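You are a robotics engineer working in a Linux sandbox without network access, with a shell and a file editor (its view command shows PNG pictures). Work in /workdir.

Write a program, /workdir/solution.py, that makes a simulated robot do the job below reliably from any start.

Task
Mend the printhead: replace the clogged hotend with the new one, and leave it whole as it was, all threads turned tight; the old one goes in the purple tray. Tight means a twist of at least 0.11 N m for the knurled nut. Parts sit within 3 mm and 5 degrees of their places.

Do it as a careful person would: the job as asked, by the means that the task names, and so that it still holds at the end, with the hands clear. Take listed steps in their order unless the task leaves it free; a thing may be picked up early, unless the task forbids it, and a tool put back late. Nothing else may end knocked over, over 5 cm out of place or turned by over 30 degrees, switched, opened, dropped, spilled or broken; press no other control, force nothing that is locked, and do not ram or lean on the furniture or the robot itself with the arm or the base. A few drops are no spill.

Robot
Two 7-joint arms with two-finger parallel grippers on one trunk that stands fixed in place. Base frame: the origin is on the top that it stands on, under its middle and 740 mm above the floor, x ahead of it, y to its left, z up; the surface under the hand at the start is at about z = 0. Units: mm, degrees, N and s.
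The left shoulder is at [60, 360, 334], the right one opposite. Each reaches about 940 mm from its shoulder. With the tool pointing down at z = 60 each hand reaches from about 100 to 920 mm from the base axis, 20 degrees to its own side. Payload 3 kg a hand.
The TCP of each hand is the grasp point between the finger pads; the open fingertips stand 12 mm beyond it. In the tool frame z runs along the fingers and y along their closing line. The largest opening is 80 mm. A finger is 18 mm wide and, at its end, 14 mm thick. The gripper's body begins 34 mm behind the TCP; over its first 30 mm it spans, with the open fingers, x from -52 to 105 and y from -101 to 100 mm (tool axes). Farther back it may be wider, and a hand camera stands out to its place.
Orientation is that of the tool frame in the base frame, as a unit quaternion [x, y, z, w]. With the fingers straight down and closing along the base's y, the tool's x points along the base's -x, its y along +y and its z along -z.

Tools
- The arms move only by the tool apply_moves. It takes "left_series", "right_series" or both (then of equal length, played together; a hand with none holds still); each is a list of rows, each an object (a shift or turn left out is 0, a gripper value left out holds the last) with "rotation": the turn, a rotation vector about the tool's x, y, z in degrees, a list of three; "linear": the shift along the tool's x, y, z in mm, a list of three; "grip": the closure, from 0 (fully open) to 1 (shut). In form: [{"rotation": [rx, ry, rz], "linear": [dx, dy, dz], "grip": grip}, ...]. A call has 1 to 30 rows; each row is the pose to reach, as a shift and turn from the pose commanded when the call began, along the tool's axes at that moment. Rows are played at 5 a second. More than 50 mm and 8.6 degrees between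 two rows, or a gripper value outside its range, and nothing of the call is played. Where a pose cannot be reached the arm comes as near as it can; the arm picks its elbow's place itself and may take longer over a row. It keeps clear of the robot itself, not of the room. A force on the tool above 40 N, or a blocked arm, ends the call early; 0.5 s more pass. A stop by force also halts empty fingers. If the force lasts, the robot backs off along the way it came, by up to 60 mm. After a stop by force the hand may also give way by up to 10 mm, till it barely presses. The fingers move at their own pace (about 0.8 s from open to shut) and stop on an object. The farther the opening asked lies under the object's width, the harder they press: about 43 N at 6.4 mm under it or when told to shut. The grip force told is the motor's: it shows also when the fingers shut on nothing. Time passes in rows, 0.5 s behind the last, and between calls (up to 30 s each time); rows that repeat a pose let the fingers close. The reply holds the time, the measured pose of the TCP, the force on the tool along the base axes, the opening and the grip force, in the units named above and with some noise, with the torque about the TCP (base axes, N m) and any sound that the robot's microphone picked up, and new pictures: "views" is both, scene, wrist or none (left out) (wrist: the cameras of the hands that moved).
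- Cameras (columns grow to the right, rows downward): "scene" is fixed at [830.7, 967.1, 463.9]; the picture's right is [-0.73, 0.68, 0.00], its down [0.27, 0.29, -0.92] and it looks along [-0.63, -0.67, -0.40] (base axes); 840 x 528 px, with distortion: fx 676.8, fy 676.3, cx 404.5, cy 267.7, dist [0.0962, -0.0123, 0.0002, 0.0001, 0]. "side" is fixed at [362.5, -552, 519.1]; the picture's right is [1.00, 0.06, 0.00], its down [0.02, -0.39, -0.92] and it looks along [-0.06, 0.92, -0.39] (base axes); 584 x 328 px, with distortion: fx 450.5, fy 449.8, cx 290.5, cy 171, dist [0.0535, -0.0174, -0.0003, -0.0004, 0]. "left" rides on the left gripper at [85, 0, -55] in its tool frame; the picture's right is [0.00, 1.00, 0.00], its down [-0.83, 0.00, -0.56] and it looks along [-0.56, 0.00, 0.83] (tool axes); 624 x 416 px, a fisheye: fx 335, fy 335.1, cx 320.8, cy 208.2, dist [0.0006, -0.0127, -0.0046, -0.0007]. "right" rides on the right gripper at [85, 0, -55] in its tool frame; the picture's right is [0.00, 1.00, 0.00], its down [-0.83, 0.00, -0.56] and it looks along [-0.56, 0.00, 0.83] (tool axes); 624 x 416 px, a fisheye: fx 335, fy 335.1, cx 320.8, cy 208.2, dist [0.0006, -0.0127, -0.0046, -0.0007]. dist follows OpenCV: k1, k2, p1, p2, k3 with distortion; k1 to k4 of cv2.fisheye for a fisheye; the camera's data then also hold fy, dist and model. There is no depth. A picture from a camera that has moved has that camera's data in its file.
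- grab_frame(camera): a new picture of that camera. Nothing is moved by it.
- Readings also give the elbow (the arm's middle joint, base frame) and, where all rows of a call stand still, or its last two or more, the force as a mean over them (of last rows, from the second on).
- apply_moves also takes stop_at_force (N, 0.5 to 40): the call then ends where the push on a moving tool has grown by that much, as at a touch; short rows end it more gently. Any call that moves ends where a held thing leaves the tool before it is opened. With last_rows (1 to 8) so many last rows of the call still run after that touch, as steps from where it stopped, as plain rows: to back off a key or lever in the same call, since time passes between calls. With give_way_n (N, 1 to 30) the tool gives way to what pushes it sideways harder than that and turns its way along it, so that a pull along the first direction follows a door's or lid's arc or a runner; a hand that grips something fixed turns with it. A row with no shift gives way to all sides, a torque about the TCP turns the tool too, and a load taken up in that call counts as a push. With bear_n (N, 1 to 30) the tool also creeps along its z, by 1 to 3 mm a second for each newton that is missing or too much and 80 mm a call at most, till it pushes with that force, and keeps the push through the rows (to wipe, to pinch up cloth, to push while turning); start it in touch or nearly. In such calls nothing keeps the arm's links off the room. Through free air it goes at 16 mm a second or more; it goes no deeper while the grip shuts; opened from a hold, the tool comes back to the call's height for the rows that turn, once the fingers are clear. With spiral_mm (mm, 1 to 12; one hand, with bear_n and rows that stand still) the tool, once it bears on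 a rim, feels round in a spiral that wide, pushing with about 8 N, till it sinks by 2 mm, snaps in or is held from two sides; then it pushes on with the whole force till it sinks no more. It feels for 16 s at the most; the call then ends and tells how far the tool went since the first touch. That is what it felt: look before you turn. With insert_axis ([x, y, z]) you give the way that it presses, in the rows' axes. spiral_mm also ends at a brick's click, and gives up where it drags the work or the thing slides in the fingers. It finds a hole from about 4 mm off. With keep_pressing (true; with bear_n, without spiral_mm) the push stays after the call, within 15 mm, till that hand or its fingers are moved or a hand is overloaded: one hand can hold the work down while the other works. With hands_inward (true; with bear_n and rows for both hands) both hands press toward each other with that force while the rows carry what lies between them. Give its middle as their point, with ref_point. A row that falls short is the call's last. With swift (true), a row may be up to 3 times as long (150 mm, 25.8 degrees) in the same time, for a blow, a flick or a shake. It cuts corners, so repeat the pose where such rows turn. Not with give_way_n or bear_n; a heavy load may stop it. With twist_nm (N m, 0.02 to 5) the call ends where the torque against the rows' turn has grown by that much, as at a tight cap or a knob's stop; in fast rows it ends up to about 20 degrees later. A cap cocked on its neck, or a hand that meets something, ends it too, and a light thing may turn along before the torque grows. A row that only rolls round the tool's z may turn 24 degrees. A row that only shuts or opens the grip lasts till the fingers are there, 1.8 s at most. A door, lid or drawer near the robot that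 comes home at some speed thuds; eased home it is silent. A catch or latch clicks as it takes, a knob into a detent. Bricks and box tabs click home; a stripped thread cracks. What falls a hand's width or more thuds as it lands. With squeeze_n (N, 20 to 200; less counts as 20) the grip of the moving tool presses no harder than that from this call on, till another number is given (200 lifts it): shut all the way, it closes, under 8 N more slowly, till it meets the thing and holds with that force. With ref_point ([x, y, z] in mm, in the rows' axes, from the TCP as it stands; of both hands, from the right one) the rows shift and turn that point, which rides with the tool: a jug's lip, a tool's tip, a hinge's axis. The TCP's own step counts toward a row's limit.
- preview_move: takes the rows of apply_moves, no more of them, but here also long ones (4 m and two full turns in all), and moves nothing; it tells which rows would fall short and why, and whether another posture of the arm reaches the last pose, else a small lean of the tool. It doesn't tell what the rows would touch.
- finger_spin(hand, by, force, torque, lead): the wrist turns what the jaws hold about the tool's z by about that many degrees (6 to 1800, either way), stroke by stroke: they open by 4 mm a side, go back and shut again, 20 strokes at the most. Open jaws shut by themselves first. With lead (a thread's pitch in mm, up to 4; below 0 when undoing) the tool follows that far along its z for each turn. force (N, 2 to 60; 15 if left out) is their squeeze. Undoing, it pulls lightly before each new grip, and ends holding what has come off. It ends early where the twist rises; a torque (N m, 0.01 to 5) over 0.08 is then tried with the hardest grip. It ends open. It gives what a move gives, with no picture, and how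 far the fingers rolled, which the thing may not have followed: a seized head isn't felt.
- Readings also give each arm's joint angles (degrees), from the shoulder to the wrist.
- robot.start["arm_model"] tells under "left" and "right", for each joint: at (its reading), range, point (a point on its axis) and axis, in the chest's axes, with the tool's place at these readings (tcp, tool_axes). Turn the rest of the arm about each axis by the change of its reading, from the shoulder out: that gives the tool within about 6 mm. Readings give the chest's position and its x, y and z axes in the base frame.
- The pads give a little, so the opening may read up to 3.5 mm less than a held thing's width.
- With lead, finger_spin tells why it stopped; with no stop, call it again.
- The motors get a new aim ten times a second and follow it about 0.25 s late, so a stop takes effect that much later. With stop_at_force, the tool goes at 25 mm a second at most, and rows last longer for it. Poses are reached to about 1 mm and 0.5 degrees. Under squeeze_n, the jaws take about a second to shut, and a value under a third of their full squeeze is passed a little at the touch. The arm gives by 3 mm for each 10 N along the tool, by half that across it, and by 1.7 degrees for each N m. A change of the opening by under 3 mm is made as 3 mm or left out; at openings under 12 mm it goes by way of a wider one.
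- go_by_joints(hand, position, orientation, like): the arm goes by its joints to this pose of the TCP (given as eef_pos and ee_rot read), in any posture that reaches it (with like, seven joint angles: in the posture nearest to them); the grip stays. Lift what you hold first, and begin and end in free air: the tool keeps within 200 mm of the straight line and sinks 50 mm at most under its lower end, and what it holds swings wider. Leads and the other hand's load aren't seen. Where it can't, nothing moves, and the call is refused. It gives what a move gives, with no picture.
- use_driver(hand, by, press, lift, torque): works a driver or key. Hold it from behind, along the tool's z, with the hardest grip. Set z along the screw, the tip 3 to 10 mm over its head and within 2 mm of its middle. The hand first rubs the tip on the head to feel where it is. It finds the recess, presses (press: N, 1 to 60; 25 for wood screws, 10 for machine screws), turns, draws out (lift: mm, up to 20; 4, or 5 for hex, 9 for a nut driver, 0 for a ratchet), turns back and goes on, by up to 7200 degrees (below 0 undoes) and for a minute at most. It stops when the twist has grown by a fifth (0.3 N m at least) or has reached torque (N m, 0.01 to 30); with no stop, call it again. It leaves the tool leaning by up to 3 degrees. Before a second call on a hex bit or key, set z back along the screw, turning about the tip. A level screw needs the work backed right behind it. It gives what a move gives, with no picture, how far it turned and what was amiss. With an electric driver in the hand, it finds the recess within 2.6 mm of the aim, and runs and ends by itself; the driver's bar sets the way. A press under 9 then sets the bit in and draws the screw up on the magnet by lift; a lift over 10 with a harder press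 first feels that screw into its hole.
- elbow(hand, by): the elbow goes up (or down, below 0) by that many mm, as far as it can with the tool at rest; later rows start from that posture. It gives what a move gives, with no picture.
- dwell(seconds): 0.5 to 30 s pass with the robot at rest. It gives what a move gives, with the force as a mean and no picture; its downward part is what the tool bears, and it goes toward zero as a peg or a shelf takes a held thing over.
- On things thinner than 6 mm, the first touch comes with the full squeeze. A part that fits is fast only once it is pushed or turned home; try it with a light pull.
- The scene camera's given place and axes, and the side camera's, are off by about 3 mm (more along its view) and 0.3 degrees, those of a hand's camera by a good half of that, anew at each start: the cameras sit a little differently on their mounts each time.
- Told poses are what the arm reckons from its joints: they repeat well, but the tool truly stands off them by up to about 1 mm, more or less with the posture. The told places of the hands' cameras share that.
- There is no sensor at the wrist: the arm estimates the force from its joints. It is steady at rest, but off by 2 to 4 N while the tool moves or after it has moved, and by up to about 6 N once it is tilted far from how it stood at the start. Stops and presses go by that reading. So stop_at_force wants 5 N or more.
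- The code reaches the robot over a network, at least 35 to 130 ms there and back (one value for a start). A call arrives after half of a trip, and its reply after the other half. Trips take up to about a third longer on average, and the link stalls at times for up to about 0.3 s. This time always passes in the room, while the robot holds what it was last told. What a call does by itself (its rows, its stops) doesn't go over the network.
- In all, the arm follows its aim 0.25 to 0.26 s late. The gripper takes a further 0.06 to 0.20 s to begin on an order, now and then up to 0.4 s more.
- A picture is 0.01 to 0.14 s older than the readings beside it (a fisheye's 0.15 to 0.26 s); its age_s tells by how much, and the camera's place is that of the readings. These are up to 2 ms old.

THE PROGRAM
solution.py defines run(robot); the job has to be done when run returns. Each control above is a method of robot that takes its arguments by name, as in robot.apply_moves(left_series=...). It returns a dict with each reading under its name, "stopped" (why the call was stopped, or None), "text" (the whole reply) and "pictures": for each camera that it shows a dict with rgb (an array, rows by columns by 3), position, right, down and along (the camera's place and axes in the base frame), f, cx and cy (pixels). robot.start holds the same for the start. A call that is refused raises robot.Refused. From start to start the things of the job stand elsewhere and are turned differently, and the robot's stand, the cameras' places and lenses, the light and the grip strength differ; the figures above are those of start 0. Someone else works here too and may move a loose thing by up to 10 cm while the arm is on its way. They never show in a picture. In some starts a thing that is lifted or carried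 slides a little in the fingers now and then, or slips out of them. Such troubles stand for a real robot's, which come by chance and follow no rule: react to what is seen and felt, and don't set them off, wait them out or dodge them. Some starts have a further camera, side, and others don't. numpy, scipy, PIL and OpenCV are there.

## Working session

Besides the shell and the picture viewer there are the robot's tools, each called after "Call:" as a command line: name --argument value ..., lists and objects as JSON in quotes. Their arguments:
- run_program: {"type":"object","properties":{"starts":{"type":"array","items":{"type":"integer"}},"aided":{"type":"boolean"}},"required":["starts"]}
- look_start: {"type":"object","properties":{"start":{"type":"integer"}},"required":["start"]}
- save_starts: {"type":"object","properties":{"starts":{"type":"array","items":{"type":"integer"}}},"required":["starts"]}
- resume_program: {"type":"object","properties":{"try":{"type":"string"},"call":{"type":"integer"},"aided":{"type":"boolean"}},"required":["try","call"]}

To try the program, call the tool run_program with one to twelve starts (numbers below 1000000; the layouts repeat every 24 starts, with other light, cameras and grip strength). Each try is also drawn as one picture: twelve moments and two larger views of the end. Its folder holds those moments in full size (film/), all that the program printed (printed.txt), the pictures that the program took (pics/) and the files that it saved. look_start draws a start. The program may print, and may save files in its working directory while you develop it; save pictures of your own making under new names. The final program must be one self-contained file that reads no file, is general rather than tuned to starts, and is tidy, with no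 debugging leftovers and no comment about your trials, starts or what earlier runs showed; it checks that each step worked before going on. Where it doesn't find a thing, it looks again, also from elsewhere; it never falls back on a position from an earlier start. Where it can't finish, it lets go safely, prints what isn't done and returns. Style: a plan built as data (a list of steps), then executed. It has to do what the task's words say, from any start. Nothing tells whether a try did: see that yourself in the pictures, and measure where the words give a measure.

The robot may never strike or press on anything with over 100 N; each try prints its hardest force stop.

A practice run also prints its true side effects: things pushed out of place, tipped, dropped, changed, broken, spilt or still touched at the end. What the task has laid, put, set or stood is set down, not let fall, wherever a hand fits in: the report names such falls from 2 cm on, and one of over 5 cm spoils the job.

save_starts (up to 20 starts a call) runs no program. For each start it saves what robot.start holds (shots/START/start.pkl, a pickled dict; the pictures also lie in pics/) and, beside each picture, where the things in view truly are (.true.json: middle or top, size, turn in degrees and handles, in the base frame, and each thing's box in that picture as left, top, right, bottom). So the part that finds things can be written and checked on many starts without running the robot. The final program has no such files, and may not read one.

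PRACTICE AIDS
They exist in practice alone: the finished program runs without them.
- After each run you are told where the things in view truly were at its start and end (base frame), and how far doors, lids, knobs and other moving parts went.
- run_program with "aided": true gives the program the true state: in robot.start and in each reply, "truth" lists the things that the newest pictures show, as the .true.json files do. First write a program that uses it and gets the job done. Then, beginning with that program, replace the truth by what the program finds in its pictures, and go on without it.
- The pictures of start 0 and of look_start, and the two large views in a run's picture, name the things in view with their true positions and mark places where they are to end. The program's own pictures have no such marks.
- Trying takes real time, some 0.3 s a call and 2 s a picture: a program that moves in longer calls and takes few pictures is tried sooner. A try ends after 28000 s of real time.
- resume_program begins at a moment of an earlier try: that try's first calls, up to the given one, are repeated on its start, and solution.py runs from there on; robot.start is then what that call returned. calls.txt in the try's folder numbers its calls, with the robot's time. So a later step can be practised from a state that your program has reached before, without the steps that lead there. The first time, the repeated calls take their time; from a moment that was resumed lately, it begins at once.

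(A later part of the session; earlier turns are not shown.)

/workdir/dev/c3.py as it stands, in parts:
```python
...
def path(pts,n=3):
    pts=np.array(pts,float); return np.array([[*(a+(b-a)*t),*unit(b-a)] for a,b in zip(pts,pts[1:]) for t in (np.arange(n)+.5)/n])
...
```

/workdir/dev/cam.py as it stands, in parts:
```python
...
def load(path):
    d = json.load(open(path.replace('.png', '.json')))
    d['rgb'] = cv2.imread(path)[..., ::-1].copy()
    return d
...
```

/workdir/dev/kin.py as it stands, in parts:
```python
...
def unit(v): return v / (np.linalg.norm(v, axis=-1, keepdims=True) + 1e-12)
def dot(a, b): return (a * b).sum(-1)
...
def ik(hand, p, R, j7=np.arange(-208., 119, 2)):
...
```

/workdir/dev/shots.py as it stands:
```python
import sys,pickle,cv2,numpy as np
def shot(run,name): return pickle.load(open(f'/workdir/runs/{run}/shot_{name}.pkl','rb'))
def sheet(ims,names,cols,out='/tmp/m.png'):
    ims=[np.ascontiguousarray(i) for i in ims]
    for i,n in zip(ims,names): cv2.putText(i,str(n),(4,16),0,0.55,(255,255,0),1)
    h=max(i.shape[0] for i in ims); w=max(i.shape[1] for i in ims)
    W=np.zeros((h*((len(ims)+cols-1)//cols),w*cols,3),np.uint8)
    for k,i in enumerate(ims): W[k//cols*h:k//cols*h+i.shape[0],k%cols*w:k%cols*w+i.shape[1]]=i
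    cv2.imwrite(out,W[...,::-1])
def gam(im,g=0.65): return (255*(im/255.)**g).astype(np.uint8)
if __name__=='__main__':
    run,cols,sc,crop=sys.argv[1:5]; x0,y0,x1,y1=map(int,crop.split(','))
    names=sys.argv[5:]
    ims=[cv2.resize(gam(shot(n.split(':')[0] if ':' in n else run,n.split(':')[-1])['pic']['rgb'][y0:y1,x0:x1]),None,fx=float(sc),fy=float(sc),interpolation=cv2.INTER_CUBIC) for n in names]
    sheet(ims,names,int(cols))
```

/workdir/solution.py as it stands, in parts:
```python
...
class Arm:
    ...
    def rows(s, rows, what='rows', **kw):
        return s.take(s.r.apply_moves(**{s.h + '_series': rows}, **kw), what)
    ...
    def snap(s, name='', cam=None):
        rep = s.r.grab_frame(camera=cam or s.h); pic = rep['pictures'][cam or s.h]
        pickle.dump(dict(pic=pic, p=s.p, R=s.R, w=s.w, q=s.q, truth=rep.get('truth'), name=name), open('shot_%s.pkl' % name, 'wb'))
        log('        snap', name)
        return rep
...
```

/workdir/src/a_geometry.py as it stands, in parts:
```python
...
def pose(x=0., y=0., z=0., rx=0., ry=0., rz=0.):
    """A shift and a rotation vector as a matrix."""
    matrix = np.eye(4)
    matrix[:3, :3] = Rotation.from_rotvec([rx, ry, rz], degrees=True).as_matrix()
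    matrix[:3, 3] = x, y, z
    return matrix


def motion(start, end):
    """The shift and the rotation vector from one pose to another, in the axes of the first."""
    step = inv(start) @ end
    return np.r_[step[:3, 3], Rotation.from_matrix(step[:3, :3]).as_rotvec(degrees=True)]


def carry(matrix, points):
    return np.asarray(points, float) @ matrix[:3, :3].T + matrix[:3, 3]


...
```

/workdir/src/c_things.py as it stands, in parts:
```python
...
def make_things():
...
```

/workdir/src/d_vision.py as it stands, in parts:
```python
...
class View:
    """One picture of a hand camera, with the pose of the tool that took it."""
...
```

View /tmp/m1.png

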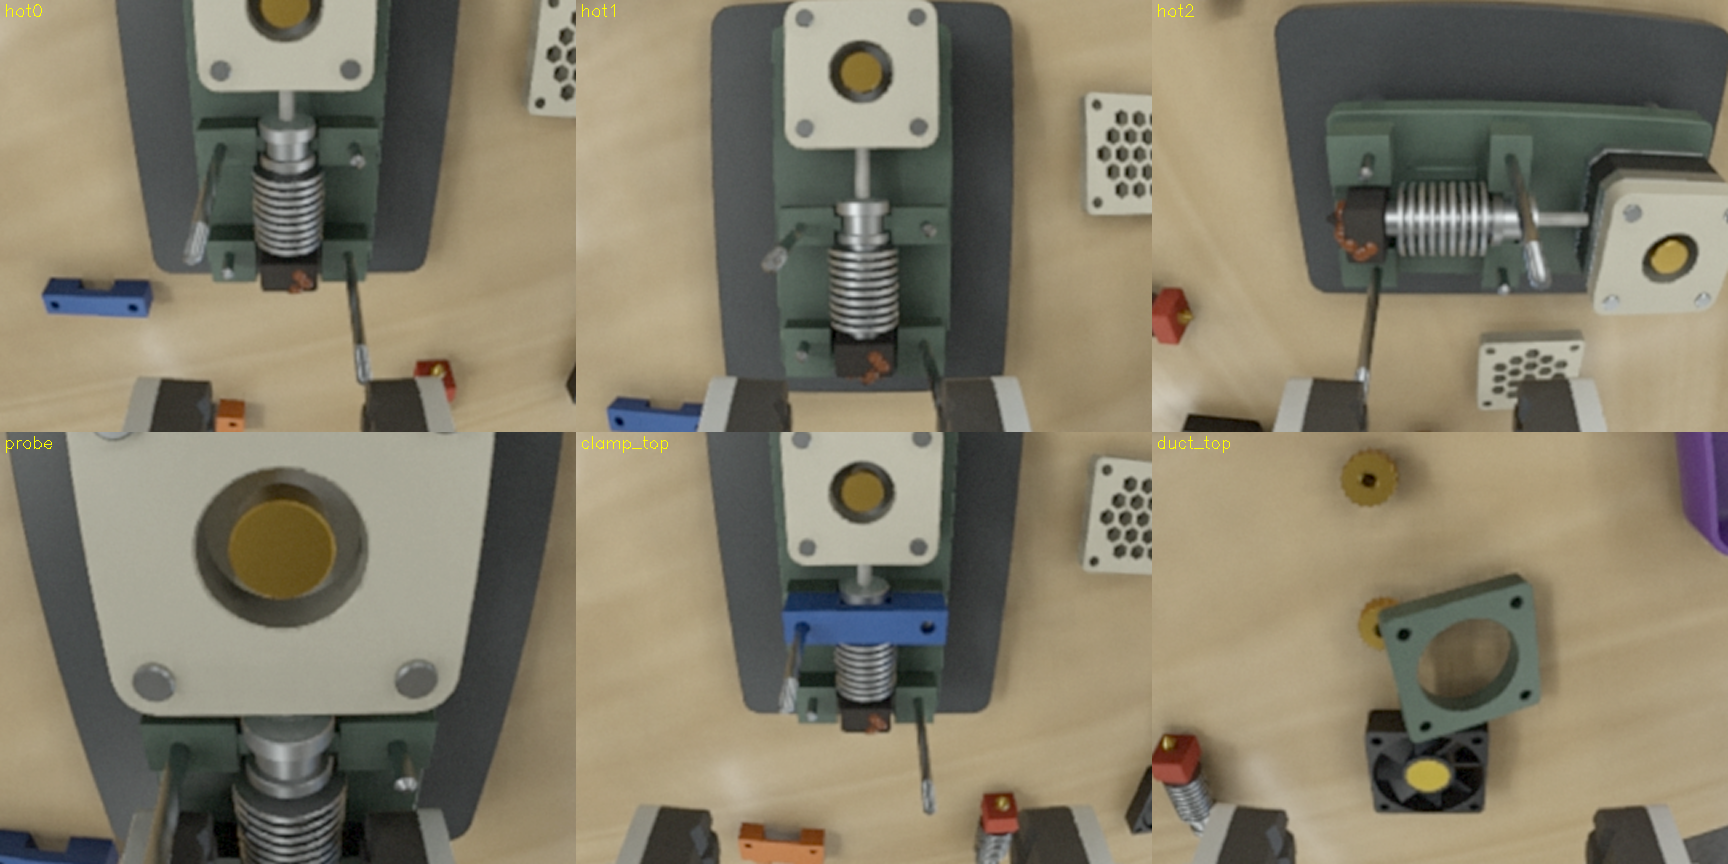

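```bash
cd /workdir; cat > dev/xb.py <<'E'

import pickle, time, os
np.set_printoptions(precision=2, suppress=True, linewidth=220)
LOG = open('log.txt', 'a')
def log(*a): print(*a, file=LOG, flush=True)
def tr(rep, *names): return [(x['name'][:6], x.get('centre'), x.get('yaw'), x.get('tilt')) for x in rep.get('truth', []) if x['name'] in names]
def upright(place, y, z, turn=0, x=0): return place @ pose(x, y, z, rz=turn - 90) @ pose(ry=180)
class X:
    def __init__(s, robot, hand, mount):
        s.r, s.h, s.mount = robot, hand, mount; s.t = time.time(); s.aim = None
        s.take(robot.start, 'start')
    def take(s, rep, what=''):
        s.rep = rep; h = s.h
        s.T = pose(*rep[h + '_eef_pos']); s.T[:3, :3] = Rotation.from_quat(rep[h + '_ee_rot']).as_matrix()
        s.F = np.array(rep.get(h + '_mean force', rep[h + '_contact_force']), float); s.w = rep[h + '_grip_width']; s.q = np.array(rep[h + '_joint angles'])
        if s.aim is None: s.aim = s.T
        t = time.time()
        extra = [l[:230] for l in rep['text'].split('\n') if not l.startswith(('left_', 'right_', 'chest', 'clock', 'hardest', 'stops so'))]
        log('%6.1f %3.0fs %-8s' % (rep['clock'], t - s.t, what), s.T[:3, 3], 'err', motion(s.aim, s.T), 'F', s.F, 'Mz', rep[h + '_moment'][2], 'w', s.w, rep[h + '_grip_force'], 'j7', round(s.q[6]), *extra); s.t = t
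        if rep['stopped'] or norm(motion(s.aim, s.T)[:3]) > 2.5: s.aim = s.T
        return rep
    def play(s, ways, what='rows', **kw):
        while ways:
            part, ways = ways[:30], ways[30:]; rows = []
            for T, w in part:
                m = motion(s.aim, T); rows.append({'linear': m[:3].tolist(), 'rotation': m[3:].tolist()})
                if w is not None: rows[-1]['grip'] = 1 - w / 80
            s.aim = part[-1][0]
            if s.take(s.r.apply_moves(**{s.h + '_series': rows}, **kw), what)['stopped']: return True
        return False
    def line(s, A, B, step=40.):
        m = motion(A, B); n = max(1, int(np.ceil(max(norm(m[:3]) / step, norm(m[3:]) / 8.3))))
        return [A @ pose(*m * k / n) for k in range(1, n + 1)]
    def go(s, *Ts, w=None, step=40., hold=0, what='go', **kw):
        ways, A = [], s.aim
        for B in Ts: ways += s.line(A, B, step); A = B
        return s.play([(T, w) for T in ways + ways[-1:] * hold], what, **kw)
    def width(s, w, **kw): return s.play([(s.aim, w)], 'grip %.0f' % w, **kw)
    def joints(s, T, like):
        s.aim = T
        s.take(s.r.go_by_joints(hand=s.h, position=T[:3, 3].tolist(), orientation=Rotation.from_matrix(T[:3, :3]).as_quat().tolist(), like=list(map(float, like))), 'joints')
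    def hop(s, T):
        Q, E, W = ik(s.h, T[:3, 3], T[:3, :3]); s.joints(T, Q[np.argmin(np.abs(Q[:, 2]) + np.abs(Q[:, 4]))])
    def look(s, name, *names):
        rep = s.r.grab_frame(camera=s.h); pic = rep['pictures'][s.h]
        pickle.dump(dict(pic=pic, p=s.T[:3, 3], R=s.T[:3, :3], w=s.w, q=s.q, truth=rep.get('truth'), name=name), open('shot_%s.pkl' % name, 'wb'))
        log('        look', name, tr(rep, *names))
        return View(pic, s.T[:3, 3], s.w, s.mount)
def raised(T, dz): return pose(z=dz) @ T
def locate(v, shape, guess, spans, slack, what=''):
    P, sc = snap([v], shape, guess, spans); P, sh = fit([v], shape, P, slack)
    log('        fit', what, motion(guess, P), 'score %.2f share %.2f' % (sc, sh)); return P
E
cat > dev/e9.py <<'E'
def run(robot):
    a = X(robot, 'right', CAMERA @ pose(0.23, -0.78, -1.14, -0.09, -0.02, 0.32))
    th = make_things(); H = pose(573.45, -361.9, -1.1, rz=117); C = th['carriage'].shape; old, new = th['old hotend'], th['new hotend']
    N = ('head carriage', 'clogged hotend', 'new hotend')
    a.hop(upright(H, 0, 125))
    H = locate(a.look('h0', *N), C, H, [3, 3, 0, 0, 0, 2], [2, 2, 1, 0, 0, 2], 'head')
    for turn in (8, 4, 0):
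        a.go(upright(H, 0, 72, turn), w=30)
        a.go(upright(H, 0, 52, turn), step=2, stop_at_force=5)
        log('  turn', turn, 'reached', carry(inv(H), a.T[:3, 3]), tr(a.rep, *N))
        z = carry(inv(H), a.T[:3, 3])[2]
        if turn: a.go(upright(H, 0, 72, turn))
    a.go(upright(H, 0, z + .5)); a.width(17); a.look('old_grip', *N)
    a.go(upright(H, 0, 125), step=10); v = a.look('old_lifted', *N)
    held = inv(upright(np.eye(4), 0, z + .5 - 34))
    P = locate(v, old.shape, v.tool @ held, [0, 3, 0, 0, 0, 0], [.3, 2, .5, 2, 0, 1], 'old in hand')
    T = pose(378, -81, 4, rz=132 - 90)
    a.hop(upright(T, 0, 125)); a.look('old_tray', *N); a.go(upright(T, 0, z + 1.5 - 34), step=20); a.width(32); a.go(upright(T, 0, 110)); a.look('old_in', *N)
    P = pose(669, -227, -1, rz=-63) @ pose(0, 3.5)
    a.hop(upright(P, 0, 80)); P = locate(a.look('new0', *N), new.shape, P, [4, 4, 0, 0, 0, 5], [2, 2, .5, 0, 0, 2], 'new')
    a.go(upright(P, 0, 45), w=36); P = locate(a.look('new1', *N), new.shape, P, [2, 2, 0, 0, 0, 2], [2, 2, .5, 0, 0, 2], 'new')
    a.go(upright(P, 0, 22), step=10); a.width(17.5); held = inv(a.T) @ P
    a.go(upright(P, 0, 125)); a.hop(upright(H, 0, 130))
    v = a.look('new_held', *N)
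    P = locate(v, new.shape, v.tool @ held, [0, 3, 0, 0, 0, 0], [.3, 2, .3, 2, 0, 1], 'new in hand')
    v.blinds.append((new.shape, P)); H = locate(v, C, H, [3, 3, 0, 0, 0, 2], [2, 2, 1, 0, 0, 2], 'head')
    held = inv(v.tool) @ P; T = H @ new.seat @ inv(held); log('  goal', motion(upright(H, 0, 56), T))
    T = upright(H, carry(inv(H), T[:3, 3])[1], z + .7, x=carry(inv(H), T[:3, 3])[0])
    a.go(raised(T, 10)); a.go(T, step=3, stop_at_force=6); a.look('new_low', *N); a.width(30); a.look('new_let', *N)
    a.go(upright(H, 0, 105)); v = a.look('new_in', *N)
    H = locate(v, C, H, [3, 3, 0, 0, 0, 2], [2, 2, 1, 0, 0, 2], 'head')
    locate(v, new.shape, H @ new.seat, [0, 3, 0, 0, 0, 0], [1, 2, 1, 2, 0, 2], 'new seated')
    a.go(upright(H, 0, 115, 60)); v = a.look('new_in2', *N)
    H = locate(v, C, H, [3, 3, 0, 0, 0, 2], [2, 2, 1, 0, 0, 2], 'head')
    locate(v, new.shape, H @ new.seat, [0, 3, 0, 0, 0, 0], [1, 2, 1, 2, 0, 2], 'new seated')
    a.go(upright(H, 0, 125))
    # clamp
    cl = th['clamp']; N = ('head carriage', 'new hotend', 'neck clamp')
    P = pose(680, -410, -1, rz=117)
    a.hop(upright(P, 0, 125)); a.go(upright(P, 0, 50), w=64); P = locate(a.look('clamp0', *N), cl.shape, P, [4, 4, 0, 0, 0, 5], [2, 2, 1, 0, 0, 2], 'clamp')
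    a.go(upright(P, 0, 17.5), step=10); a.width(48); held = inv(a.T) @ P
    a.go(upright(P, 0, 125)); a.hop(upright(H, 20, 128))
    for k, (dx, dy) in enumerate([(0, 0), (0, .8), (0, -.8), (.8, 0), (0, 1.4), (-1.4, 0), (0, 0)]):
        v = a.look('clamp_held%d' % k, *N)
        P = locate(v, cl.shape, v.tool @ held, [0, 3, 3, 0, 0, 0], [.5, 2, 2, 2, 0, 1], 'clamp in hand'); held = inv(v.tool) @ P
        v.blinds.append((cl.shape, P)); H = locate(v, C, H, [3, 3, 0, 0, 0, 2], [2, 2, 1, 0, 0, 2], 'head')
        G = lambda z: upright(H, 20 + dy, z, x=dx) @ pose(*(carry(inv(upright(np.eye(4), 0, 0)), carry(held, [0, 0, 0]) * 0) - held[:3, 3]))
        a.go(G(105)); log('  bottom at', carry(inv(H), (a.T @ held)[:3, 3]), 'offset', dx, dy)
        stop = a.go(G(85), step=2, stop_at_force=5); log('  bottom at', carry(inv(H), (a.T @ held)[:3, 3]), 'STOP' if stop else 'IN', tr(a.rep, *N))
        if k < 6: a.go(G(110.5), step=10)
    if not stop:
        a.go(G(60), step=8, stop_at_force=7); a.go(G(51), step=2, stop_at_force=5); a.look('clamp_low', *N); a.width(60); a.go(upright(H, 10, 110)); a.look('clamp_in', *N)
    print('done', a.rep['clock'])
E
cat > dev/mk.sh <<'E'
#!/bin/bash
cd /workdir; (cat src/[a-d]_*.py; sed -e 's/^def unit.*//' -e 's/^def dot.*//' dev/kin.py; cat dev/xb.py dev/$1.py) > solution.py; python3 -c "import ast;ast.parse(open('/workdir/solution.py').read())" && echo built
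E
chmod +x dev/mk.sh; dev/mk.sh e9; cd /tmp; python3 - <<'E'
import sys; sys.path.insert(0,'/workdir')
import solution as s, numpy as np
H=s.pose(573.45,-361.9,-1.1,rz=117)
for T in (s.upright(H,0,125), s.upright(s.pose(378,-81,4,rz=42),0,125), s.upright(s.pose(669,-227,-1,rz=-63),0,80), s.upright(s.pose(680,-410,-1,rz=117),0,125)):
    Q,E,W=s.ik('right',T[:3,3],T[:3,:3]); print(Q[np.argmin(np.abs(Q[:,2])+np.abs(Q[:,4]))])
E
```

```text
built
[  2.14  14.49  -2.26 134.9    1.11  30.62 -28.  ]
[ 29.69   2.26  11.39 152.17  -1.03  25.62  90.  ]
[  11.25   33.92    1.09  110.49   -1.04   35.6  -194.  ]
[ -3.84  28.62  -0.8  111.33   0.6   40.05 -32.  ]
```

```bash
cd /workdir; python3 - <<'E'
s=open('dev/e9.py').read()
s=s.replace("    a.hop(upright(H, 0, 125))\n","    a.go(upright(H, 0, 220)); a.hop(upright(H, 0, 220)); a.go(upright(H, 0, 125))\n")
s=s.replace("    a.hop(upright(T, 0, 125)); a.look","    a.go(raised(a.aim, 30)); a.hop(upright(T, 0, 150)); a.look")
s=s.replace("a.go(upright(P, 0, 125)); a.hop(upright(H, 0, 130))","a.go(upright(P, 0, 160)); a.hop(upright(H, 0, 160)); a.go(upright(H, 0, 130))")
s=s.replace("a.go(upright(P, 0, 125)); a.hop(upright(H, 20, 128))","a.go(upright(P, 0, 150)); a.hop(upright(H, 20, 150)); a.go(upright(H, 20, 128))")
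s=s.replace("    a.go(upright(H, 0, 125))\n    # clamp","    a.go(upright(H, 0, 145))\n    # clamp")
open('dev/e9.py','w').write(s)
E
dev/mk.sh e9
```

```text
built
```

Call:
resume_program --try "006_start4" --call 140 --aided true

```text
start 4: the program crashed; ended at 273 s after 19 calls; force stops 1, the hardest at 40 N; side effects: wh clogged is still touched; picture: runs/011_start4/film.png
truly, at the start (base frame, mm): head carriage middle [551.0, -374.0, 51.0], turned 118.0 degrees; new hotend middle [669.0, -227.0, 11.0], turned -63.0 degrees; neck clamp middle [555.0, -372.0, 52.0], turned 118.0 degrees; cooling duct middle [598.0, -349.0, 52.0], turned 118.0 degrees; fan shroud middle [572.0, -363.0, 64.0], turned 118.0 degrees; head fan middle [572.0, -363.0, 76.0], turned 118.0 degrees; fan grille middle [572.0, -363.0, 88.0], turned 118.0 degrees; knurled nut middle [564.0, -390.0, 98.0], turned 118.0 degrees; knurled nut middle [581.0, -336.0, 98.0], turned 118.0 degrees; clogged hotend middle [576.0, -361.0, 45.0], turned 118.0 degrees; purple tray top [378.0, -81.0, 4.0], turned 132.0 degrees; leaflet middle [360.0, -526.0, 133.0], turned 142.0 degrees; purple tray middle [378.0, -81.0, 14.0], turned 132.0 degrees; sun gear middle [195.0, -293.0, 19.0], turned 131.0 degrees
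truly, at the end (base frame, mm): head carriage middle [552.0, -373.0, 51.0], turned 117.0 degrees; new hotend middle [669.0, -227.0, 11.0], turned -63.0 degrees; neck clamp middle [680.0, -410.0, 7.0], turned 117.0 degrees; cooling duct middle [747.0, -332.0, 7.0], turned 112.0 degrees; fan shroud middle [544.0, -143.0, 12.0], turned 126.0 degrees; head fan middle [601.0, -130.0, 8.0], turned 117.0 degrees; fan grille middle [480.0, -279.0, 4.0], turned 119.0 degrees; knurled nut middle [546.0, -175.0, 6.0], turned -16.0 degrees; knurled nut middle [499.0, -200.0, 6.0], turned -21.0 degrees; clogged hotend middle [576.0, -360.0, 138.0], turned 117.0 degrees; purple tray top [378.0, -81.0, 4.0], turned 132.0 degrees; leaflet middle [359.0, -526.0, 133.0], turned 142.0 degrees; purple tray middle [378.0, -81.0, 14.0], turned 132.0 degrees; sun gear middle [195.0, -293.0, 19.0], turned 131.0 degrees
Traceback (most recent call last):
  File "solution.py", line 574, in run
    a.go(raised(a.aim, 30)); a.hop(upright(T, 0, 150)); a.look('old_tray', *N); a.go(upright(T, 0, z + 1.5 - 34), step=20); a.width(32); a.go(upright(T, 0, 110)); a.look('old_in', *N)
                             ~~~~~^^^^^^^^^^^^^^^^^^^^
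  File "solution.py", line 547, in hop
    Q, E, W = ik(s.h, T[:3, 3], T[:3, :3]); s.joints(T, Q[np.argmin(np.abs(Q[:, 2]) + np.abs(Q[:, 4]))])
                                            ~~~~~~~~^^^^^^^^^^^^^^^^^^^^^^^^^^^^^^^^^^^^^^^^^^^^^^^^^^^^
  File "solution.py", line 545, in joints
    s.take(s.r.go_by_joints(hand=s.h, position=T[:3, 3].tolist(), orientation=Rotation.from_matrix(T[:3, :3]).as_quat().tolist(), like=list(map(float, like))), 'joints')
           ~~~~~~~~~~~~~~~~^^^^^^^^^^^^^^^^^^^^^^^^^^^^^^^^^^^^^^^^^^^^^^^^^^^^^^^^^^^^^^^^^^^^^^^^^^^^^^^^^^^^^^^^^^^^^^^^^^^^^^^^^^^^^^^^^^^^^^^^^^^^^^^^^^^
Refused: it found no way there; nothing moved
```

```bash
cd /workdir; cut -c1-330 runs/011_start4/log.txt; python3 dev/shots.py 011_start4 3 1 0,0,624,416 h0 old_grip old_lifted
```

```text
 248.6   0s start    [ 573.  -362.   125.8] err [ 0. -0. -0.  0.  0. -0.] F [-0.2 -1.1 -2. ] Mz -0.14 w 30.4 0.2 j7 19 right joints allow a turn about the tool's z of: [130.0, -230.0]
 249.8   3s go       [ 573.5 -361.5  218.6] err [-0.23  0.33  0.3  -0.11 -0.03 -0.07] F [ 0.2 -0.9 -1.8] Mz -0.16 w 30.4 0.1 j7 15 right joints allow a turn about the tool's z of: [140.0, -230.0]
 254.1   8s joints   [ 573.2 -362.2  218.9] err [ 0.36 -0.15  0.   -0.14  0.08  0.07] F [-0.6 -0.8 -1.1] Mz -0.03 w 30.4 0.0 j7 -28
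 255.3   2s go       [ 573.9 -361.7  124. ] err [-0.49 -0.03 -0.1  -0.05  0.22  0.07] F [-0.4 -1.3 -1.1] Mz 0.1 w 30.4 0.1 j7 -32 right joints allow a turn about the tool's z of: [180.0, -190.0]
        look h0 [('head c', [552.0, -373.0, 51.0], 117.0, 0), ('new ho', [669.0, -227.0, 11.0], -63.0, 0), ('clogge', [576.0, -360.0, 45.0], 118.0, 0)]
        fit head [ 0.14 -0.26  0.11  0.    0.    0.16] score 1.49 share 0.99
 256.5   6s go       [ 574.3 -361.8   70.9] err [-0.47 -0.51  0.11 -0.07  0.22 -0.11] F [-0.8 -1.5 -0.5] Mz 0.02 w 30.4 0.0 j7 -41 right joints allow a turn about the tool's z of: [190.0, -210.0]
 259.3   5s go       [ 573.7 -361.9   50.6] err [ 0.08 -0.25  0.41 -0.1   0.33 -0.  ] F [ 0.5 -0.9 -0.4] Mz 0.19 w 30.4 0.0 j7 -42 right joints allow a turn about the tool's z of: [190.0, -220.0]
  turn 8 reached [-0.25  0.04 51.59] [('head c', [552.0, -373.0, 51.0], 117.0, 0), ('new ho', [669.0, -227.0, 11.0], -63.0, 0), ('clogge', [576.0, -360.0, 45.0], 118.0, 0)]
 260.1   3s go       [ 573.1 -362.    71.3] err [ 0.62  0.02 -0.29 -0.03  0.11 -0.  ] F [ 0.6 -1.1 -1.8] Mz -0.08 w 30.4 0.0 j7 -41 right joints allow a turn about the tool's z of: [190.0, -210.0]
 260.9   2s go       [ 574.4 -361.9   71.6] err [-0.54 -0.61 -0.59  0.11  0.03 -0.05] F [-0.7 -0.3 -1.2] Mz -0.08 w 30.4 0.2 j7 -38 right joints allow a turn about the tool's z of: [190.0, -220.0]
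 263.6   5s go       [ 573.7 -361.9   50.9] err [ 0.06 -0.25  0.11  0.11  0.03 -0.05] F [-0.1  0.   0. ] Mz 0.15 w 30.4 0.0 j7 -38 right joints allow a turn about the tool's z of: [190.0, -220.0]
  turn 4 reached [-0.25  0.04 51.89] [('head c', [552.0, -373.0, 51.0], 117.0, 0), ('new ho', [669.0, -227.0, 11.0], -63.0, 0), ('clogge', [576.0, -360.0, 45.0], 118.0, 0)]
 264.4   2s go       [ 573.4 -361.8   70.9] err [ 0.26 -0.01  0.11 -0.    0.   -0.16] F [-0.3 -0.3 -1.7] Mz -0.04 w 30.4 0.2 j7 -38 right joints allow a turn about the tool's z of: [190.0, -220.0]
 265.2   2s go       [ 573.4 -361.9   70.9] err [ 0.31 -0.12  0.11 -0.    0.   -0.02] F [-0.4 -0.8 -0.9] Mz 0.02 w 30.4 0.1 j7 -34 right joints allow a turn about the tool's z of: [180.0, -220.0]
 267.5   8s go       [ 573.5 -361.9   59.6] err [ 0.22 -0.16 -8.59  0.03 -0.11 -0.13] F [-1.2 -0.5 -0.9] Mz 0.12 w 30.4 0.1 j7 -35 right joints allow a turn about the tool's z of: [190.0, -220.0] stopped in row 8 (right hand): the force on the tool changed by as much as was asked; the commanded pose now lies on the row's line, a
  turn 0 reached [-0.16  0.22 60.59] [('head c', [552.0, -373.0, 51.0], 117.0, 0), ('new ho', [669.0, -227.0, 11.0], -63.0, 0), ('clogge', [576.0, -360.0, 45.0], 118.0, 0)]
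 268.3   3s go       [ 573.6 -361.8   60.7] err [ 0.09 -0.12 -0.6  -0.    0.   -0.13] F [-0.4 -0.7 -1.2] Mz 0.06 w 30.4 0.1 j7 -34 right joints allow a turn about the tool's z of: [180.0, -220.0]
 269.5   4s grip 17  [ 573.5 -361.8   60.6] err [ 0.17 -0.07 -0.5   0.03 -0.11  0.34] F [-0.49 -0.73 -1.06] Mz -0.04 w 19.5 18.2 j7 -34 right joints allow a turn about the tool's z of: [180.0, -220.0]
        look old_grip [('head c', [552.0, -373.0, 51.0], 117.0, 0), ('new ho', [669.0, -227.0, 11.0], -63.0, 0), ('clogge', [576.0, -361.0, 45.0], 117.0, 0)]
 271.6  10s go       [ 573.5 -361.6  124. ] err [0.08 0.1  0.01 0.11 0.03 0.34] F [-0.1 -1.1 -2.5] Mz -0.09 w 19.5 18.2 j7 -31 right joints allow a turn about the tool's z of: [180.0, -190.0]
        look old_lifted [('head c', [552.0, -373.0, 51.0], 117.0, 0), ('new ho', [669.0, -227.0, 11.0], -63.0, 0), ('clogge', [576.0, -360.0, 108.0], 117.0, 0)]
        fit old in hand [-0.34  1.59  0.23  1.51  0.   -0.31] score 0.66 share 0.59
 272.6   6s go       [ 573.2 -361.2  153.7] err [0.17 0.6  0.31 0.   0.   0.34] F [-0.3 -1.  -2.4] Mz -0.01 w 19.5 17.6 j7 -30 right joints allow a turn about the tool's z of: [180.0, -180.0]
```

View /tmp/m.png

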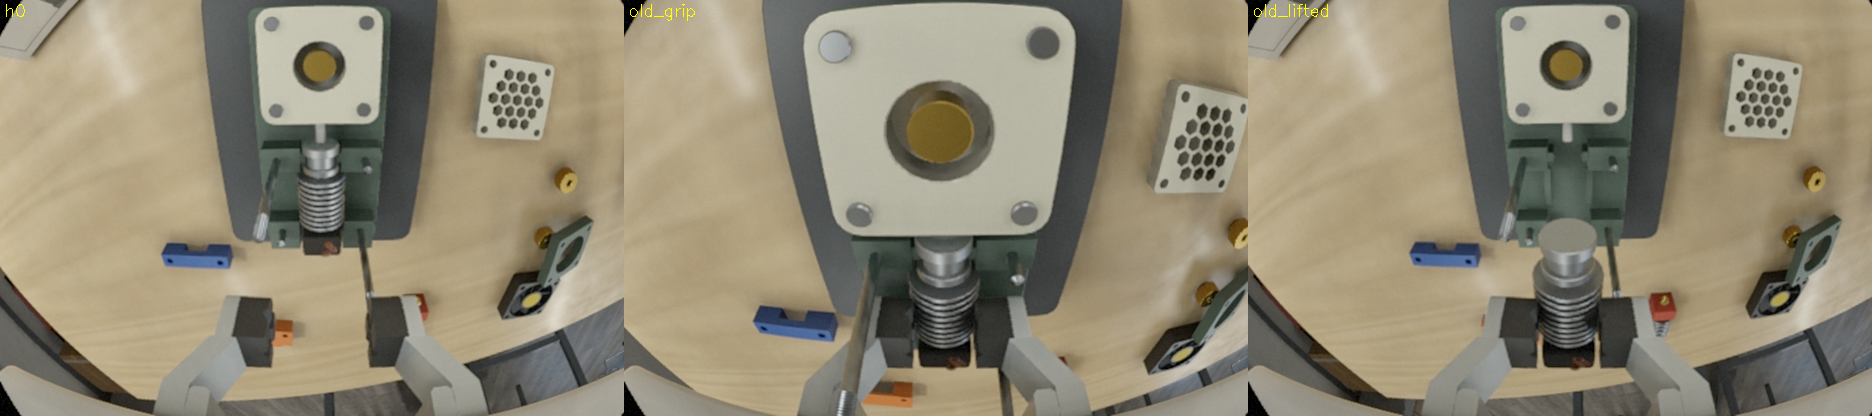

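```bash
cd /workdir; grep -h -i -B2 "refused" runs/*/log.txt | cut -c1-260 | head -60; cat runs/011_start4/calls.txt | tail -n 8; grep -h "stopped in row" runs/011_start4/log.txt | cut -c200-700
```

```text
        err [-0.48  0.55 -0.1 ] [-0.    0.   -0.57]
        snap nut0_open
refused row 15 steps farther than a row can; nothing moved
--
        err [-0.18  0.05  0.3 ] [ 0.   -0.   -0.49]
        snap nut0_open
refused row 15 steps farther than a row can; nothing moved
--
        err [ 0.47  0.1  -0.5 ] [-0.07 -0.09 -0.36]
        like [98, 4, -138, 174, -164, -9, -26]
REFUSED it found no way there; nothing moved
--
        err [64.05 37.1  20.4 ] [ 0.09 -0.07 -0.  ]
        like [-158, 4, 138, 174, 164, -9, -154]
REFUSED it found no way there; nothing moved
--
        err [-0.21 -1.   -0.9 ] [ 0.27 -0.51  0.05]
        like [69, 6, -115, 173, -150, -10, -46]
REFUSED it found no way there; nothing moved
--
        err [52.36 29.4  -6.2 ] [-0.15 -0.06  0.  ]
        like [-129, 6, 115, 173, 150, -10, -134]
REFUSED it found no way there; nothing moved
--
        err [-0.59  0.3  -0.9 ] [ 0.09 -0.07 -0.11]
        like [41, 6, -84, 169, -151, -12, -42]
REFUSED it found no way there; nothing moved
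--
        err [ 28.91  16.4  -35.6 ] [0. 0. 0.]
        like [-101, 6, 84, 169, 151, -12, -138]
REFUSED it found no way there; nothing moved
--
        err [-0.14 -0.3  -0.2 ] [-0.31  0.27  0.  ]
        like [-82, 8, 63, 164, 150, -14, -140]
REFUSED it found no way there; nothing moved
151 265.2 s apply_moves
152 267.5 s apply_moves
153 268.3 s apply_moves
154 269.5 s apply_moves
155 269.6 s grab_frame
156 271.6 s apply_moves
157 271.7 s grab_frame
158 272.6 s apply_moves
pped in row 8 (right hand): the force on the tool changed by as much as was asked; the commanded pose now lies on the row's line, as far along as the tool got
```

```bash
cd /workdir; python3 - <<'E'
import pickle
for s in range(24):
    d=pickle.load(open(f'shots/{s}/start.pkl','rb'))
    print(s,d['left_eef_pos'],d['right_eef_pos'],[round(x) for x in d['left_joint angles']],[round(x) for x in d['right_joint angles']])
E
```

```text
0 [416.6, 527.6, 304.7] [555.3, 69.6, 276.9] [-26, -25, 1, 149, 0, 56, -26] [37, 21, 4, 98, -2, 61, 42]
1 [615.6, 60.5, 262.4] [459.4, -380.8, 284.5] [24, 18, 4, 105, -2, 57, 30] [-4, -22, 1, 150, 1, 53, -3]
2 [368.1, 543.0, 315.5] [484.5, 23.5, 326.8] [-32, -33, 1, 153, 0, 60, -31] [38, 4, 5, 114, 0, 62, 42]
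3 [314.5, 433.1, 364.6] [519.1, 4.6, 260.8] [-8, -56, -6, 159, -5, 77, -11] [33, 11, 6, 116, -1, 54, 39]
4 [483.3, -30.7, 329.0] [381.4, -557.1, 319.1] [38, 5, 5, 113, 0, 62, 43] [-32, -30, 1, 150, 0, 60, -32]
5 [604.4, 82.7, 259.2] [420.9, -377.7, 368.7] [22, 15, 6, 110, -2, 55, 28] [-1, -35, -2, 147, -1, 68, -2]
6 [363.2, 506.2, 324.2] [605.7, 58.1, 359.9] [-26, -38, 0, 156, 0, 63, -26] [35, 25, 3, 80, -1, 75, 38]
7 [440.3, 528.7, 368.5] [578.0, 108.3, 319.5] [-24, -25, 0, 138, 0, 66, -24] [40, 28, 3, 81, -2, 71, 43]
8 [542.6, -71.3, 278.4] [430.6, -515.7, 264.9] [-9, 36, 62, 98, -34, 68, 62] [-23, -20, 0, 151, 0, 50, -23]
9 [556.4, 3.3, 258.9] [489.4, -460.7, 268.8] [33, 15, 3, 110, -1, 55, 36] [-14, -14, 1, 144, 0, 50, -13]
10 [542.3, -1.2, 336.3] [456.9, -416.8, 295.2] [33, 9, 4, 106, -1, 65, 37] [-9, -23, 1, 148, 0, 55, -8]
11 [357.8, 437.3, 325.7] [552.1, 90.1, 317.0] [-15, -45, 1, 159, 1, 66, -15] [38, 22, 5, 91, -2, 67, 44]
12 [351.3, 506.6, 292.5] [544.7, 74.6, 311.6] [-31, -38, 4, 160, 3, 58, -29] [39, 19, 4, 96, -1, 65, 43]
13 [609.2, 141.5, 366.7] [535.2, -364.8, 342.3] [18, 6, 4, 106, 0, 68, 22] [0, -13, 0, 131, 0, 61, 0]
14 [642.1, -14.1, 271.9] [429.4, -516.5, 337.7] [34, 28, -2, 88, 1, 64, 32] [-23, -26, 0, 144, 0, 62, -23]
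15 [480.6, -67.2, 367.7] [455.8, -493.5, 307.0] [28, 8, 18, 104, -3, 69, 47] [-19, -21, 1, 144, 0, 56, -19]
16 [405.8, 468.0, 369.9] [484.5, 19.8, 364.0] [-16, -35, -1, 146, 0, 68, -17] [38, 2, 4, 111, 0, 67, 42]
17 [440.2, 507.4, 335.5] [549.9, 104.1, 334.4] [-22, -24, 1, 143, 0, 61, -21] [39, 23, 6, 87, -2, 70, 45]
18 [408.8, 422.2, 359.0] [694.6, -360.5, 240.7] [-11, -36, 1, 149, 0, 68, -10] [1, 20, -1, 105, 0, 55, 0]
19 [463.7, 486.2, 291.6] [633.7, 51.2, 294.5] [-18, -19, 1, 145, 0, 54, -18] [32, 30, 4, 81, -2, 68, 37]
20 [609.4, 86.2, 260.0] [479.6, -411.9, 352.0] [22, 15, 5, 109, -2, 55, 28] [-8, -23, 0, 139, 0, 63, -7]
21 [663.7, -7.6, 277.6] [390.5, -378.9, 315.5] [26, 31, 7, 82, -4, 66, 34] [-6, -39, 2, 157, 2, 62, -5]
22 [656.5, 47.8, 285.0] [383.9, -375.9, 328.4] [27, 24, 1, 92, 0, 64, 28] [-3, -41, 0, 157, 0, 64, -3]
23 [638.5, 75.7, 262.9] [400.5, -456.7, 308.6] [23, 20, 4, 102, -2, 58, 27] [-17, -34, 2, 155, 1, 59, -17]
```

```bash
cd /workdir; python3 - <<'E'
s=open('dev/e9.py').read()
a=s.index("    for turn in (8, 4, 0):"); b=s.index("    held = inv(upright(np.eye(4)")
s=s[:a]+'''    for turn, dy in ((2, 0), (2, .8), (3, -.8), (3, 0)):
        a.go(upright(H, dy, 70, turn), w=30)
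        a.go(upright(H, dy, 53, turn), step=3, stop_at_force=5)
        log('  turn', turn, dy, 'reached', carry(inv(H), a.T[:3, 3]), tr(a.rep, *N))
        if (turn, dy) != (3, 0): a.go(upright(H, dy, 70, turn))
    z = 56.5
    a.go(upright(H, 0, z + .5, 3)); a.width(17.5); a.look('old_grip', *N)
    a.go(upright(H, 0, 125, 3), step=10); v = a.look('old_lifted', *N)
'''+s[b:]
s=s.replace("    a.go(upright(H, 0, 220)); a.hop","    X(robot, 'left', CAMERA).hop(pose(360, 660, 430, rz=45) @ pose(ry=180))\n    a.go(upright(H, 0, 220)); a.hop")
s=s.replace("z + .7, x=carry(inv(H), T[:3, 3])[0])","61.2, x=carry(inv(H), T[:3, 3])[0])")
open('dev/e9.py','w').write(s)
s=open('dev/xb.py').read()
s=s.replace("'hardest', 'stops so'))","'hardest', 'stops so', 'right joints', 'left joints'))")
s=s.replace("extra = [l[:230] for l in rep['text'].split('\\n') if","extra = [l[:130] for l in rep['text'].split('\\n') if")
open('dev/xb.py','w').write(s)
E
dev/mk.sh e9
```

```text
built
```

Call:
resume_program --try "006_start4" --call 140 --aided true

```text
start 4: the program ran to its end; ended at 351 s after 83 calls; force stops 0; side effects: wh clamp is still touched; picture: runs/012_start4/film.png
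truly, at the start (base frame, mm): head carriage middle [551.0, -374.0, 51.0], turned 118.0 degrees; new hotend middle [669.0, -227.0, 11.0], turned -63.0 degrees; neck clamp middle [555.0, -372.0, 52.0], turned 118.0 degrees; cooling duct middle [598.0, -349.0, 52.0], turned 118.0 degrees; fan shroud middle [572.0, -363.0, 64.0], turned 118.0 degrees; head fan middle [572.0, -363.0, 76.0], turned 118.0 degrees; fan grille middle [572.0, -363.0, 88.0], turned 118.0 degrees; knurled nut middle [564.0, -390.0, 98.0], turned 118.0 degrees; knurled nut middle [581.0, -336.0, 98.0], turned 118.0 degrees; clogged hotend middle [576.0, -361.0, 45.0], turned 118.0 degrees; purple tray top [378.0, -81.0, 4.0], turned 132.0 degrees; leaflet middle [360.0, -526.0, 133.0], turned 142.0 degrees; purple tray middle [378.0, -81.0, 14.0], turned 132.0 degrees; sun gear middle [195.0, -293.0, 19.0], turned 131.0 degrees
truly, at the end (base frame, mm): head carriage middle [552.0, -374.0, 51.0], turned 117.0 degrees; new hotend middle [576.0, -361.0, 45.0], turned 117.0 degrees; neck clamp middle [554.0, -372.0, 107.0], turned 117.0 degrees; cooling duct middle [747.0, -332.0, 7.0], turned 112.0 degrees; fan shroud middle [544.0, -143.0, 12.0], turned 126.0 degrees; head fan middle [601.0, -130.0, 8.0], turned 117.0 degrees; fan grille middle [480.0, -279.0, 4.0], turned 119.0 degrees; knurled nut middle [546.0, -175.0, 6.0], turned -16.0 degrees; knurled nut middle [499.0, -200.0, 6.0], turned -21.0 degrees; clogged hotend middle [378.0, -85.0, 15.0], turned 43.0 degrees; purple tray top [378.0, -81.0, 4.0], turned 132.0 degrees; leaflet middle [365.0, -523.0, 133.0], turned 141.0 degrees; purple tray middle [378.0, -81.0, 14.0], turned 132.0 degrees; sun gear middle [195.0, -293.0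, 19.0], turned 131.0 degrees
done 350.5
```

```bash
cd /workdir; cut -c1-250 runs/012_start4/log.txt | sed -e 's/\.0,/,/g' -e 's/\.0\]/]/g' | grep -v " go  " 
```

```text
 248.6   0s start    [ 573.  -362.   125.8] err [ 0. -0. -0.  0.  0. -0.] F [-0.2 -1.1 -2. ] Mz -0.14 w 30.4 0.2 j7 19
 248.6   0s start    [483.2 -30.6 328.7] err [ 0.  0.  0.  0. -0. -0.] F [-0.3 -0.4 -1. ] Mz 0.17 w 80.0 0.1 j7 43
 251.7   6s joints   [359.6 660.1 430. ] err [ 0.21  0.35  0.   -0.04  0.11 -0.13] F [ 0.6 -3.3  0.7] Mz 0.17 w 80.0 0.0 j7 0
 257.0   7s joints   [ 573.6 -362.4  219.1] err [ 0.09 -0.51 -0.2   0.25 -0.06 -0.07] F [-0.9 -0.8 -1.7] Mz -0.15 w 30.4 0.1 j7 -28
        look h0 [('head c', [552, -373, 51], 117, 0), ('new ho', [669, -227, 11], -63, 0), ('clogge', [576, -360, 45], 118, 0)]
        fit head [-0.06 -0.71  0.23  0.    0.    0.1 ] score 1.49 share 0.99
  turn 2 0 reached [-0.41  0.23 61.47] [('head c', [552, -373, 51], 117, 0), ('new ho', [669, -227, 11], -63, 0), ('clogge', [576, -360, 45], 118, 0)]
  turn 2 0.8 reached [ 0.4   0.49 53.47] [('head c', [552, -373, 51], 117, 0), ('new ho', [669, -227, 11], -63, 0), ('clogge', [576, -360, 45], 118, 0)]
  turn 3 -0.8 reached [-0.37 -0.58 61.77] [('head c', [552, -373, 51], 117, 0), ('new ho', [669, -227, 11], -63, 0), ('clogge', [576, -360, 45], 118, 0)]
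  turn 3 0 reached [ 0.62 -0.19 57.37] [('head c', [552, -373, 51], 117, 0), ('new ho', [669, -227, 11], -63, 0), ('clogge', [576, -360, 45], 118, 0)]
 273.0   3s grip 18  [ 573.9 -361.    56.4] err [-0.13  0.66 -0.27 -0.14  0.08  0.08] F [-0.49 -0.89 -1.54] Mz 0.08 w 20.7 19.9 j7 -37
        look old_grip [('head c', [552, -373, 51], 117, 0), ('new ho', [669, -227, 11], -63, 0), ('clogge', [576, -360, 45], 120, 1)]
        look old_lifted [('head c', [552, -373, 51], 117, 0), ('new ho', [669, -227, 11], -63, 0), ('clogge', [576, -360, 113], 120, 1)]
        fit old in hand [-0.19  0.23 -0.13 -1.16  0.   -0.32] score 0.70 share 0.47
 279.8   9s joints   [378.4 -80.5 154.1] err [ 0.1   0.63 -0.1  -0.05 -0.1  -0.2 ] F [-0.9 -0.4 -1.7] Mz -0.03 w 20.7 20.5 j7 90
        look old_tray [('head c', [552, -373, 51], 117, 0), ('new ho', [669, -227, 11], -63, 0), ('clogge', [380, -83, 143], 42, 1)]
 283.2   2s grip 32  [377.6 -81.   27.9] err [ 0.27 -0.3   0.1  -0.05 -0.1  -0.2 ] F [-0.35 -0.69 -0.65] Mz -0.02 w 31.7 0.2 j7 78
        look old_in [('head c', [552, -373, 51], 117, 0), ('new ho', [669, -227, 11], -63, 0), ('clogge', [378, -85, 15], 43, 0)]
 291.9  15s joints   [ 672.  -225.5   79. ] err [-0.15  0.03 -0.    0.    0.    0.07] F [-1.5 -0.4 -0.9] Mz 0.13 w 31.7 0.0 j7 -192
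        look new0 [('head c', [552, -373, 51], 117, 0), ('new ho', [669, -227, 11], -63, 0), ('clogge', [378, -85, 15], 43, 0)]
        fit new [-0.22  0.47  0.08  0.    0.    0.29] score 0.78 share 0.69
        look new1 [('head c', [552, -373, 51], 117, 0), ('new ho', [669, -227, 11], -63, 0), ('clogge', [378, -85, 15], 43, 0)]
        fit new [ 0.1   0.1  -0.03  0.    0.    0.06] score 0.81 share 0.61
 295.8   2s grip 18  [ 672.3 -224.9   21.4] err [-0.18 -0.25 -0.35 -0.03  0.11 -0.06] F [-0.62 -1.28  0.74] Mz 0.12 w 20.7 22.1 j7 -192
 301.9  11s joints   [ 574.2 -361.8  158.9] err [-0.   -0.19  0.23 -0.14  0.08 -0.19] F [-0.5 -0.8 -1.9] Mz -0.08 w 20.7 22.0 j7 -28
        look new_held [('head c', [552, -373, 51], 117, 0), ('new ho', [578, -360, 119], 117, 0), ('clogge', [378, -85, 15], 43, 0)]
        fit new in hand [-0.39 -0.37 -0.02  0.12 -0.   -0.01] score 0.50 share 0.52
        fit head [ 0.23  0.64 -0.05  0.    0.    0.04] score 1.49 share 0.98
  goal [ 0.94  0.13 -0.36 -0.03 -0.01 -0.07]
        look new_low [('head c', [552, -373, 51], 117, 0), ('new ho', [576, -361, 50], 117, 0), ('clogge', [378, -85, 15], 43, 0)]
 306.6   5s grip 30  [ 573.3 -362.1   60.4] err [-0.63 -0.4  -0.12 -0.11 -0.03 -0.15] F [ 2.58 -1.14 -0.12] Mz 0.33 w 30.7 0.0 j7 -30
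        look new_let [('head c', [552, -373, 51], 117, 0), ('new ho', [576, -361, 45], 117, 0), ('clogge', [378, -85, 15], 43, 0)]
        look new_in [('head c', [552, -373, 51], 117, 0), ('new ho', [576, -361, 45], 117, 0), ('clogge', [378, -85, 15], 43, 0)]
        fit head [-0.17  0.45 -0.04  0.    0.   -0.12] score 1.49 share 0.96
        fit new seated [-0.46 -1.02 -0.56 -0.47 -0.   -0.49] score 0.70 share 0.66
        look new_in2 [('head c', [552, -373, 51], 117, 0), ('new ho', [576, -361, 45], 117, 0), ('clogge', [378, -85, 15], 43, 0)]
        fit head [-0.11 -0.31 -0.38  0.    0.   -0.16] score 1.28 share 0.80
        fit new seated [-0.43 -0.81 -0.12 -0.29 -0.01 -1.27] score 0.55 share 0.56
 314.1   3s joints   [ 680.2 -410.1  124. ] err [-0.13 -0.18  0.    0.03 -0.11  0.04] F [-0.6 -0.8 -1.1] Mz 0.01 w 30.7 0.1 j7 -33
        look clamp0 [('head c', [552, -373, 51], 117, 0), ('new ho', [576, -361, 45], 117, 0), ('neck c', [680, -410, 7], 117, 0)]
        fit clamp [-0.54 -1.13  1.12  0.    0.    0.09] score 1.34 share 0.94
 317.6   3s grip 48  [ 680.9 -410.2   17.5] err [ 0.42 -0.05  0.12  0.05 -0.22  0.13] F [ 0.4  -1.82 -0.35] Mz 0.06 w 51.7 24.9 j7 -33
 320.6   5s joints   [ 555.2 -370.9  148.9] err [ 0.29  0.34 -0.25  0.03 -0.11 -0.1 ] F [ 0.8 -0.2 -1.2] Mz -0.19 w 51.7 24.1 j7 -28
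        look clamp_held0 [('head c', [552, -373, 51], 117, 0), ('new ho', [576, -361, 45], 117, 0), ('neck c', [555, -371, 116], 117, 0)]
        fit clamp in hand [-0.35  0.39 -1.37  0.55  0.   -0.46] score 1.04 share 0.83
        fit head [-0.15 -0.09  0.71  0.    0.    0.14] score 1.45 share 0.96
  bottom at [ -0.08  19.72 105.08] offset 0 0
  bottom at [ 0.18 19.58 85.08] IN [('head c', [552, -373, 51], 117, 0), ('new ho', [576, -361, 45], 117, 0), ('neck c', [555, -371, 93], 117, 0)]
        look clamp_held1 [('head c', [552, -373, 51], 117, 0), ('new ho', [576, -361, 45], 117, 0), ('neck c', [555, -371, 118], 117, 0)]
        fit clamp in hand [ 0.01 -0.07 -0.09  0.22 -0.   -0.03] score 1.28 share 0.87
        fit head [-0.15  0.02 -0.1   0.    0.    0.01] score 1.48 share 0.96
  bottom at [  0.35  20.39 104.89] offset 0 0.8
  bottom at [ 0.37 19.68 87.89] STOP [('head c', [552, -373, 51], 117, 0), ('new ho', [576, -361, 45], 117, 0), ('neck c', [555, -371, 96], 117, 0)]
        look clamp_held2 [('head c', [552, -373, 51], 117, 0), ('new ho', [576, -361, 45], 117, 0), ('neck c', [553, -373, 118], 117, 0)]
        fit clamp in hand [-0.03  0.12  0.08  0.13 -0.    0.02] score 1.30 share 0.89
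        fit head [ 0.01  0.42 -0.67  0.    0.   -0.14] score 1.49 share 0.93
  bottom at [ -1.07  20.64 104.95] offset 0 -0.8
  bottom at [-0.19 19.7  88.95] STOP [('head c', [552, -373, 51], 117, 0), ('new ho', [576, -361, 45], 117, 0), ('neck c', [555, -372, 96], 117, 0)]
        look clamp_held3 [('head c', [552, -373, 51], 117, 0), ('new ho', [576, -361, 45], 117, 0), ('neck c', [555, -372, 117], 117, 0)]
        fit clamp in hand [ 0.03  0.02  0.05 -0.22 -0.    0.12] score 1.27 share 0.86
        fit head [-0.41  0.32  0.47  0.    0.   -0.1 ] score 1.43 share 0.96
  bottom at [  0.81  21.05 104.62] offset 0.8 0
  bottom at [ 0.28 19.57 97.22] STOP [('head c', [552, -374, 51], 117, 0), ('new ho', [576, -361, 45], 117, 0), ('neck c', [554, -372, 105], 117, 0)]
        look clamp_held4 [('head c', [552, -374, 51], 117, 0), ('new ho', [576, -361, 45], 117, 0), ('neck c', [553, -372, 118], 117, 0)]
        fit clamp in hand [-0.02 -0.08 -0.04 -0.05  0.   -0.02] score 1.28 share 0.85
        fit head [-0.08 -0.16  0.46  0.    0.   -0.04] score 1.46 share 0.95
  bottom at [  0.03  22.35 105.22] offset 0 1.4
  bottom at [ -0.14  21.87 100.12] STOP [('head c', [552, -374, 51], 117, 0), ('new ho', [576, -361, 45], 117, 0), ('neck c', [553, -373, 108], 117, 0)]
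        look clamp_held5 [('head c', [552, -374, 51], 117, 0), ('new ho', [576, -361, 45], 117, 0), ('neck c', [552, -373, 118], 117, 0)]
        fit clamp in hand [ 0.01  0.12  0.1  -0.05 -0.    0.11] score 1.30 share 0.82
        fit head [ 0.31 -0.21 -0.35  0.    0.   -0.02] score 1.48 share 0.93
  bottom at [ -0.63  21.07 104.88] offset -1.4 0
  bottom at [-0.68 20.09 94.48] STOP [('head c', [552, -374, 51], 117, 0), ('new ho', [576, -361, 45], 117, 0), ('neck c', [555, -372, 102], 117, 0)]
        look clamp_held6 [('head c', [552, -374, 51], 117, 0), ('new ho', [576, -361, 45], 117, 0), ('neck c', [555, -374, 118], 117, 0)]
        fit clamp in hand [-0.    0.04 -0.02  0.2  -0.   -0.  ] score 1.29 share 0.90
        fit head [-0.15  0.86 -1.03  0.    0.    0.02] score 1.40 share 0.96
  bottom at [ -0.3   20.61 105.48] offset 0 0
  bottom at [ -0.32  19.92 101.08] STOP [('head c', [552, -374, 51], 117, 0), ('new ho', [576, -361, 45], 117, 0), ('neck c', [554, -372, 107], 117, 0)]
```

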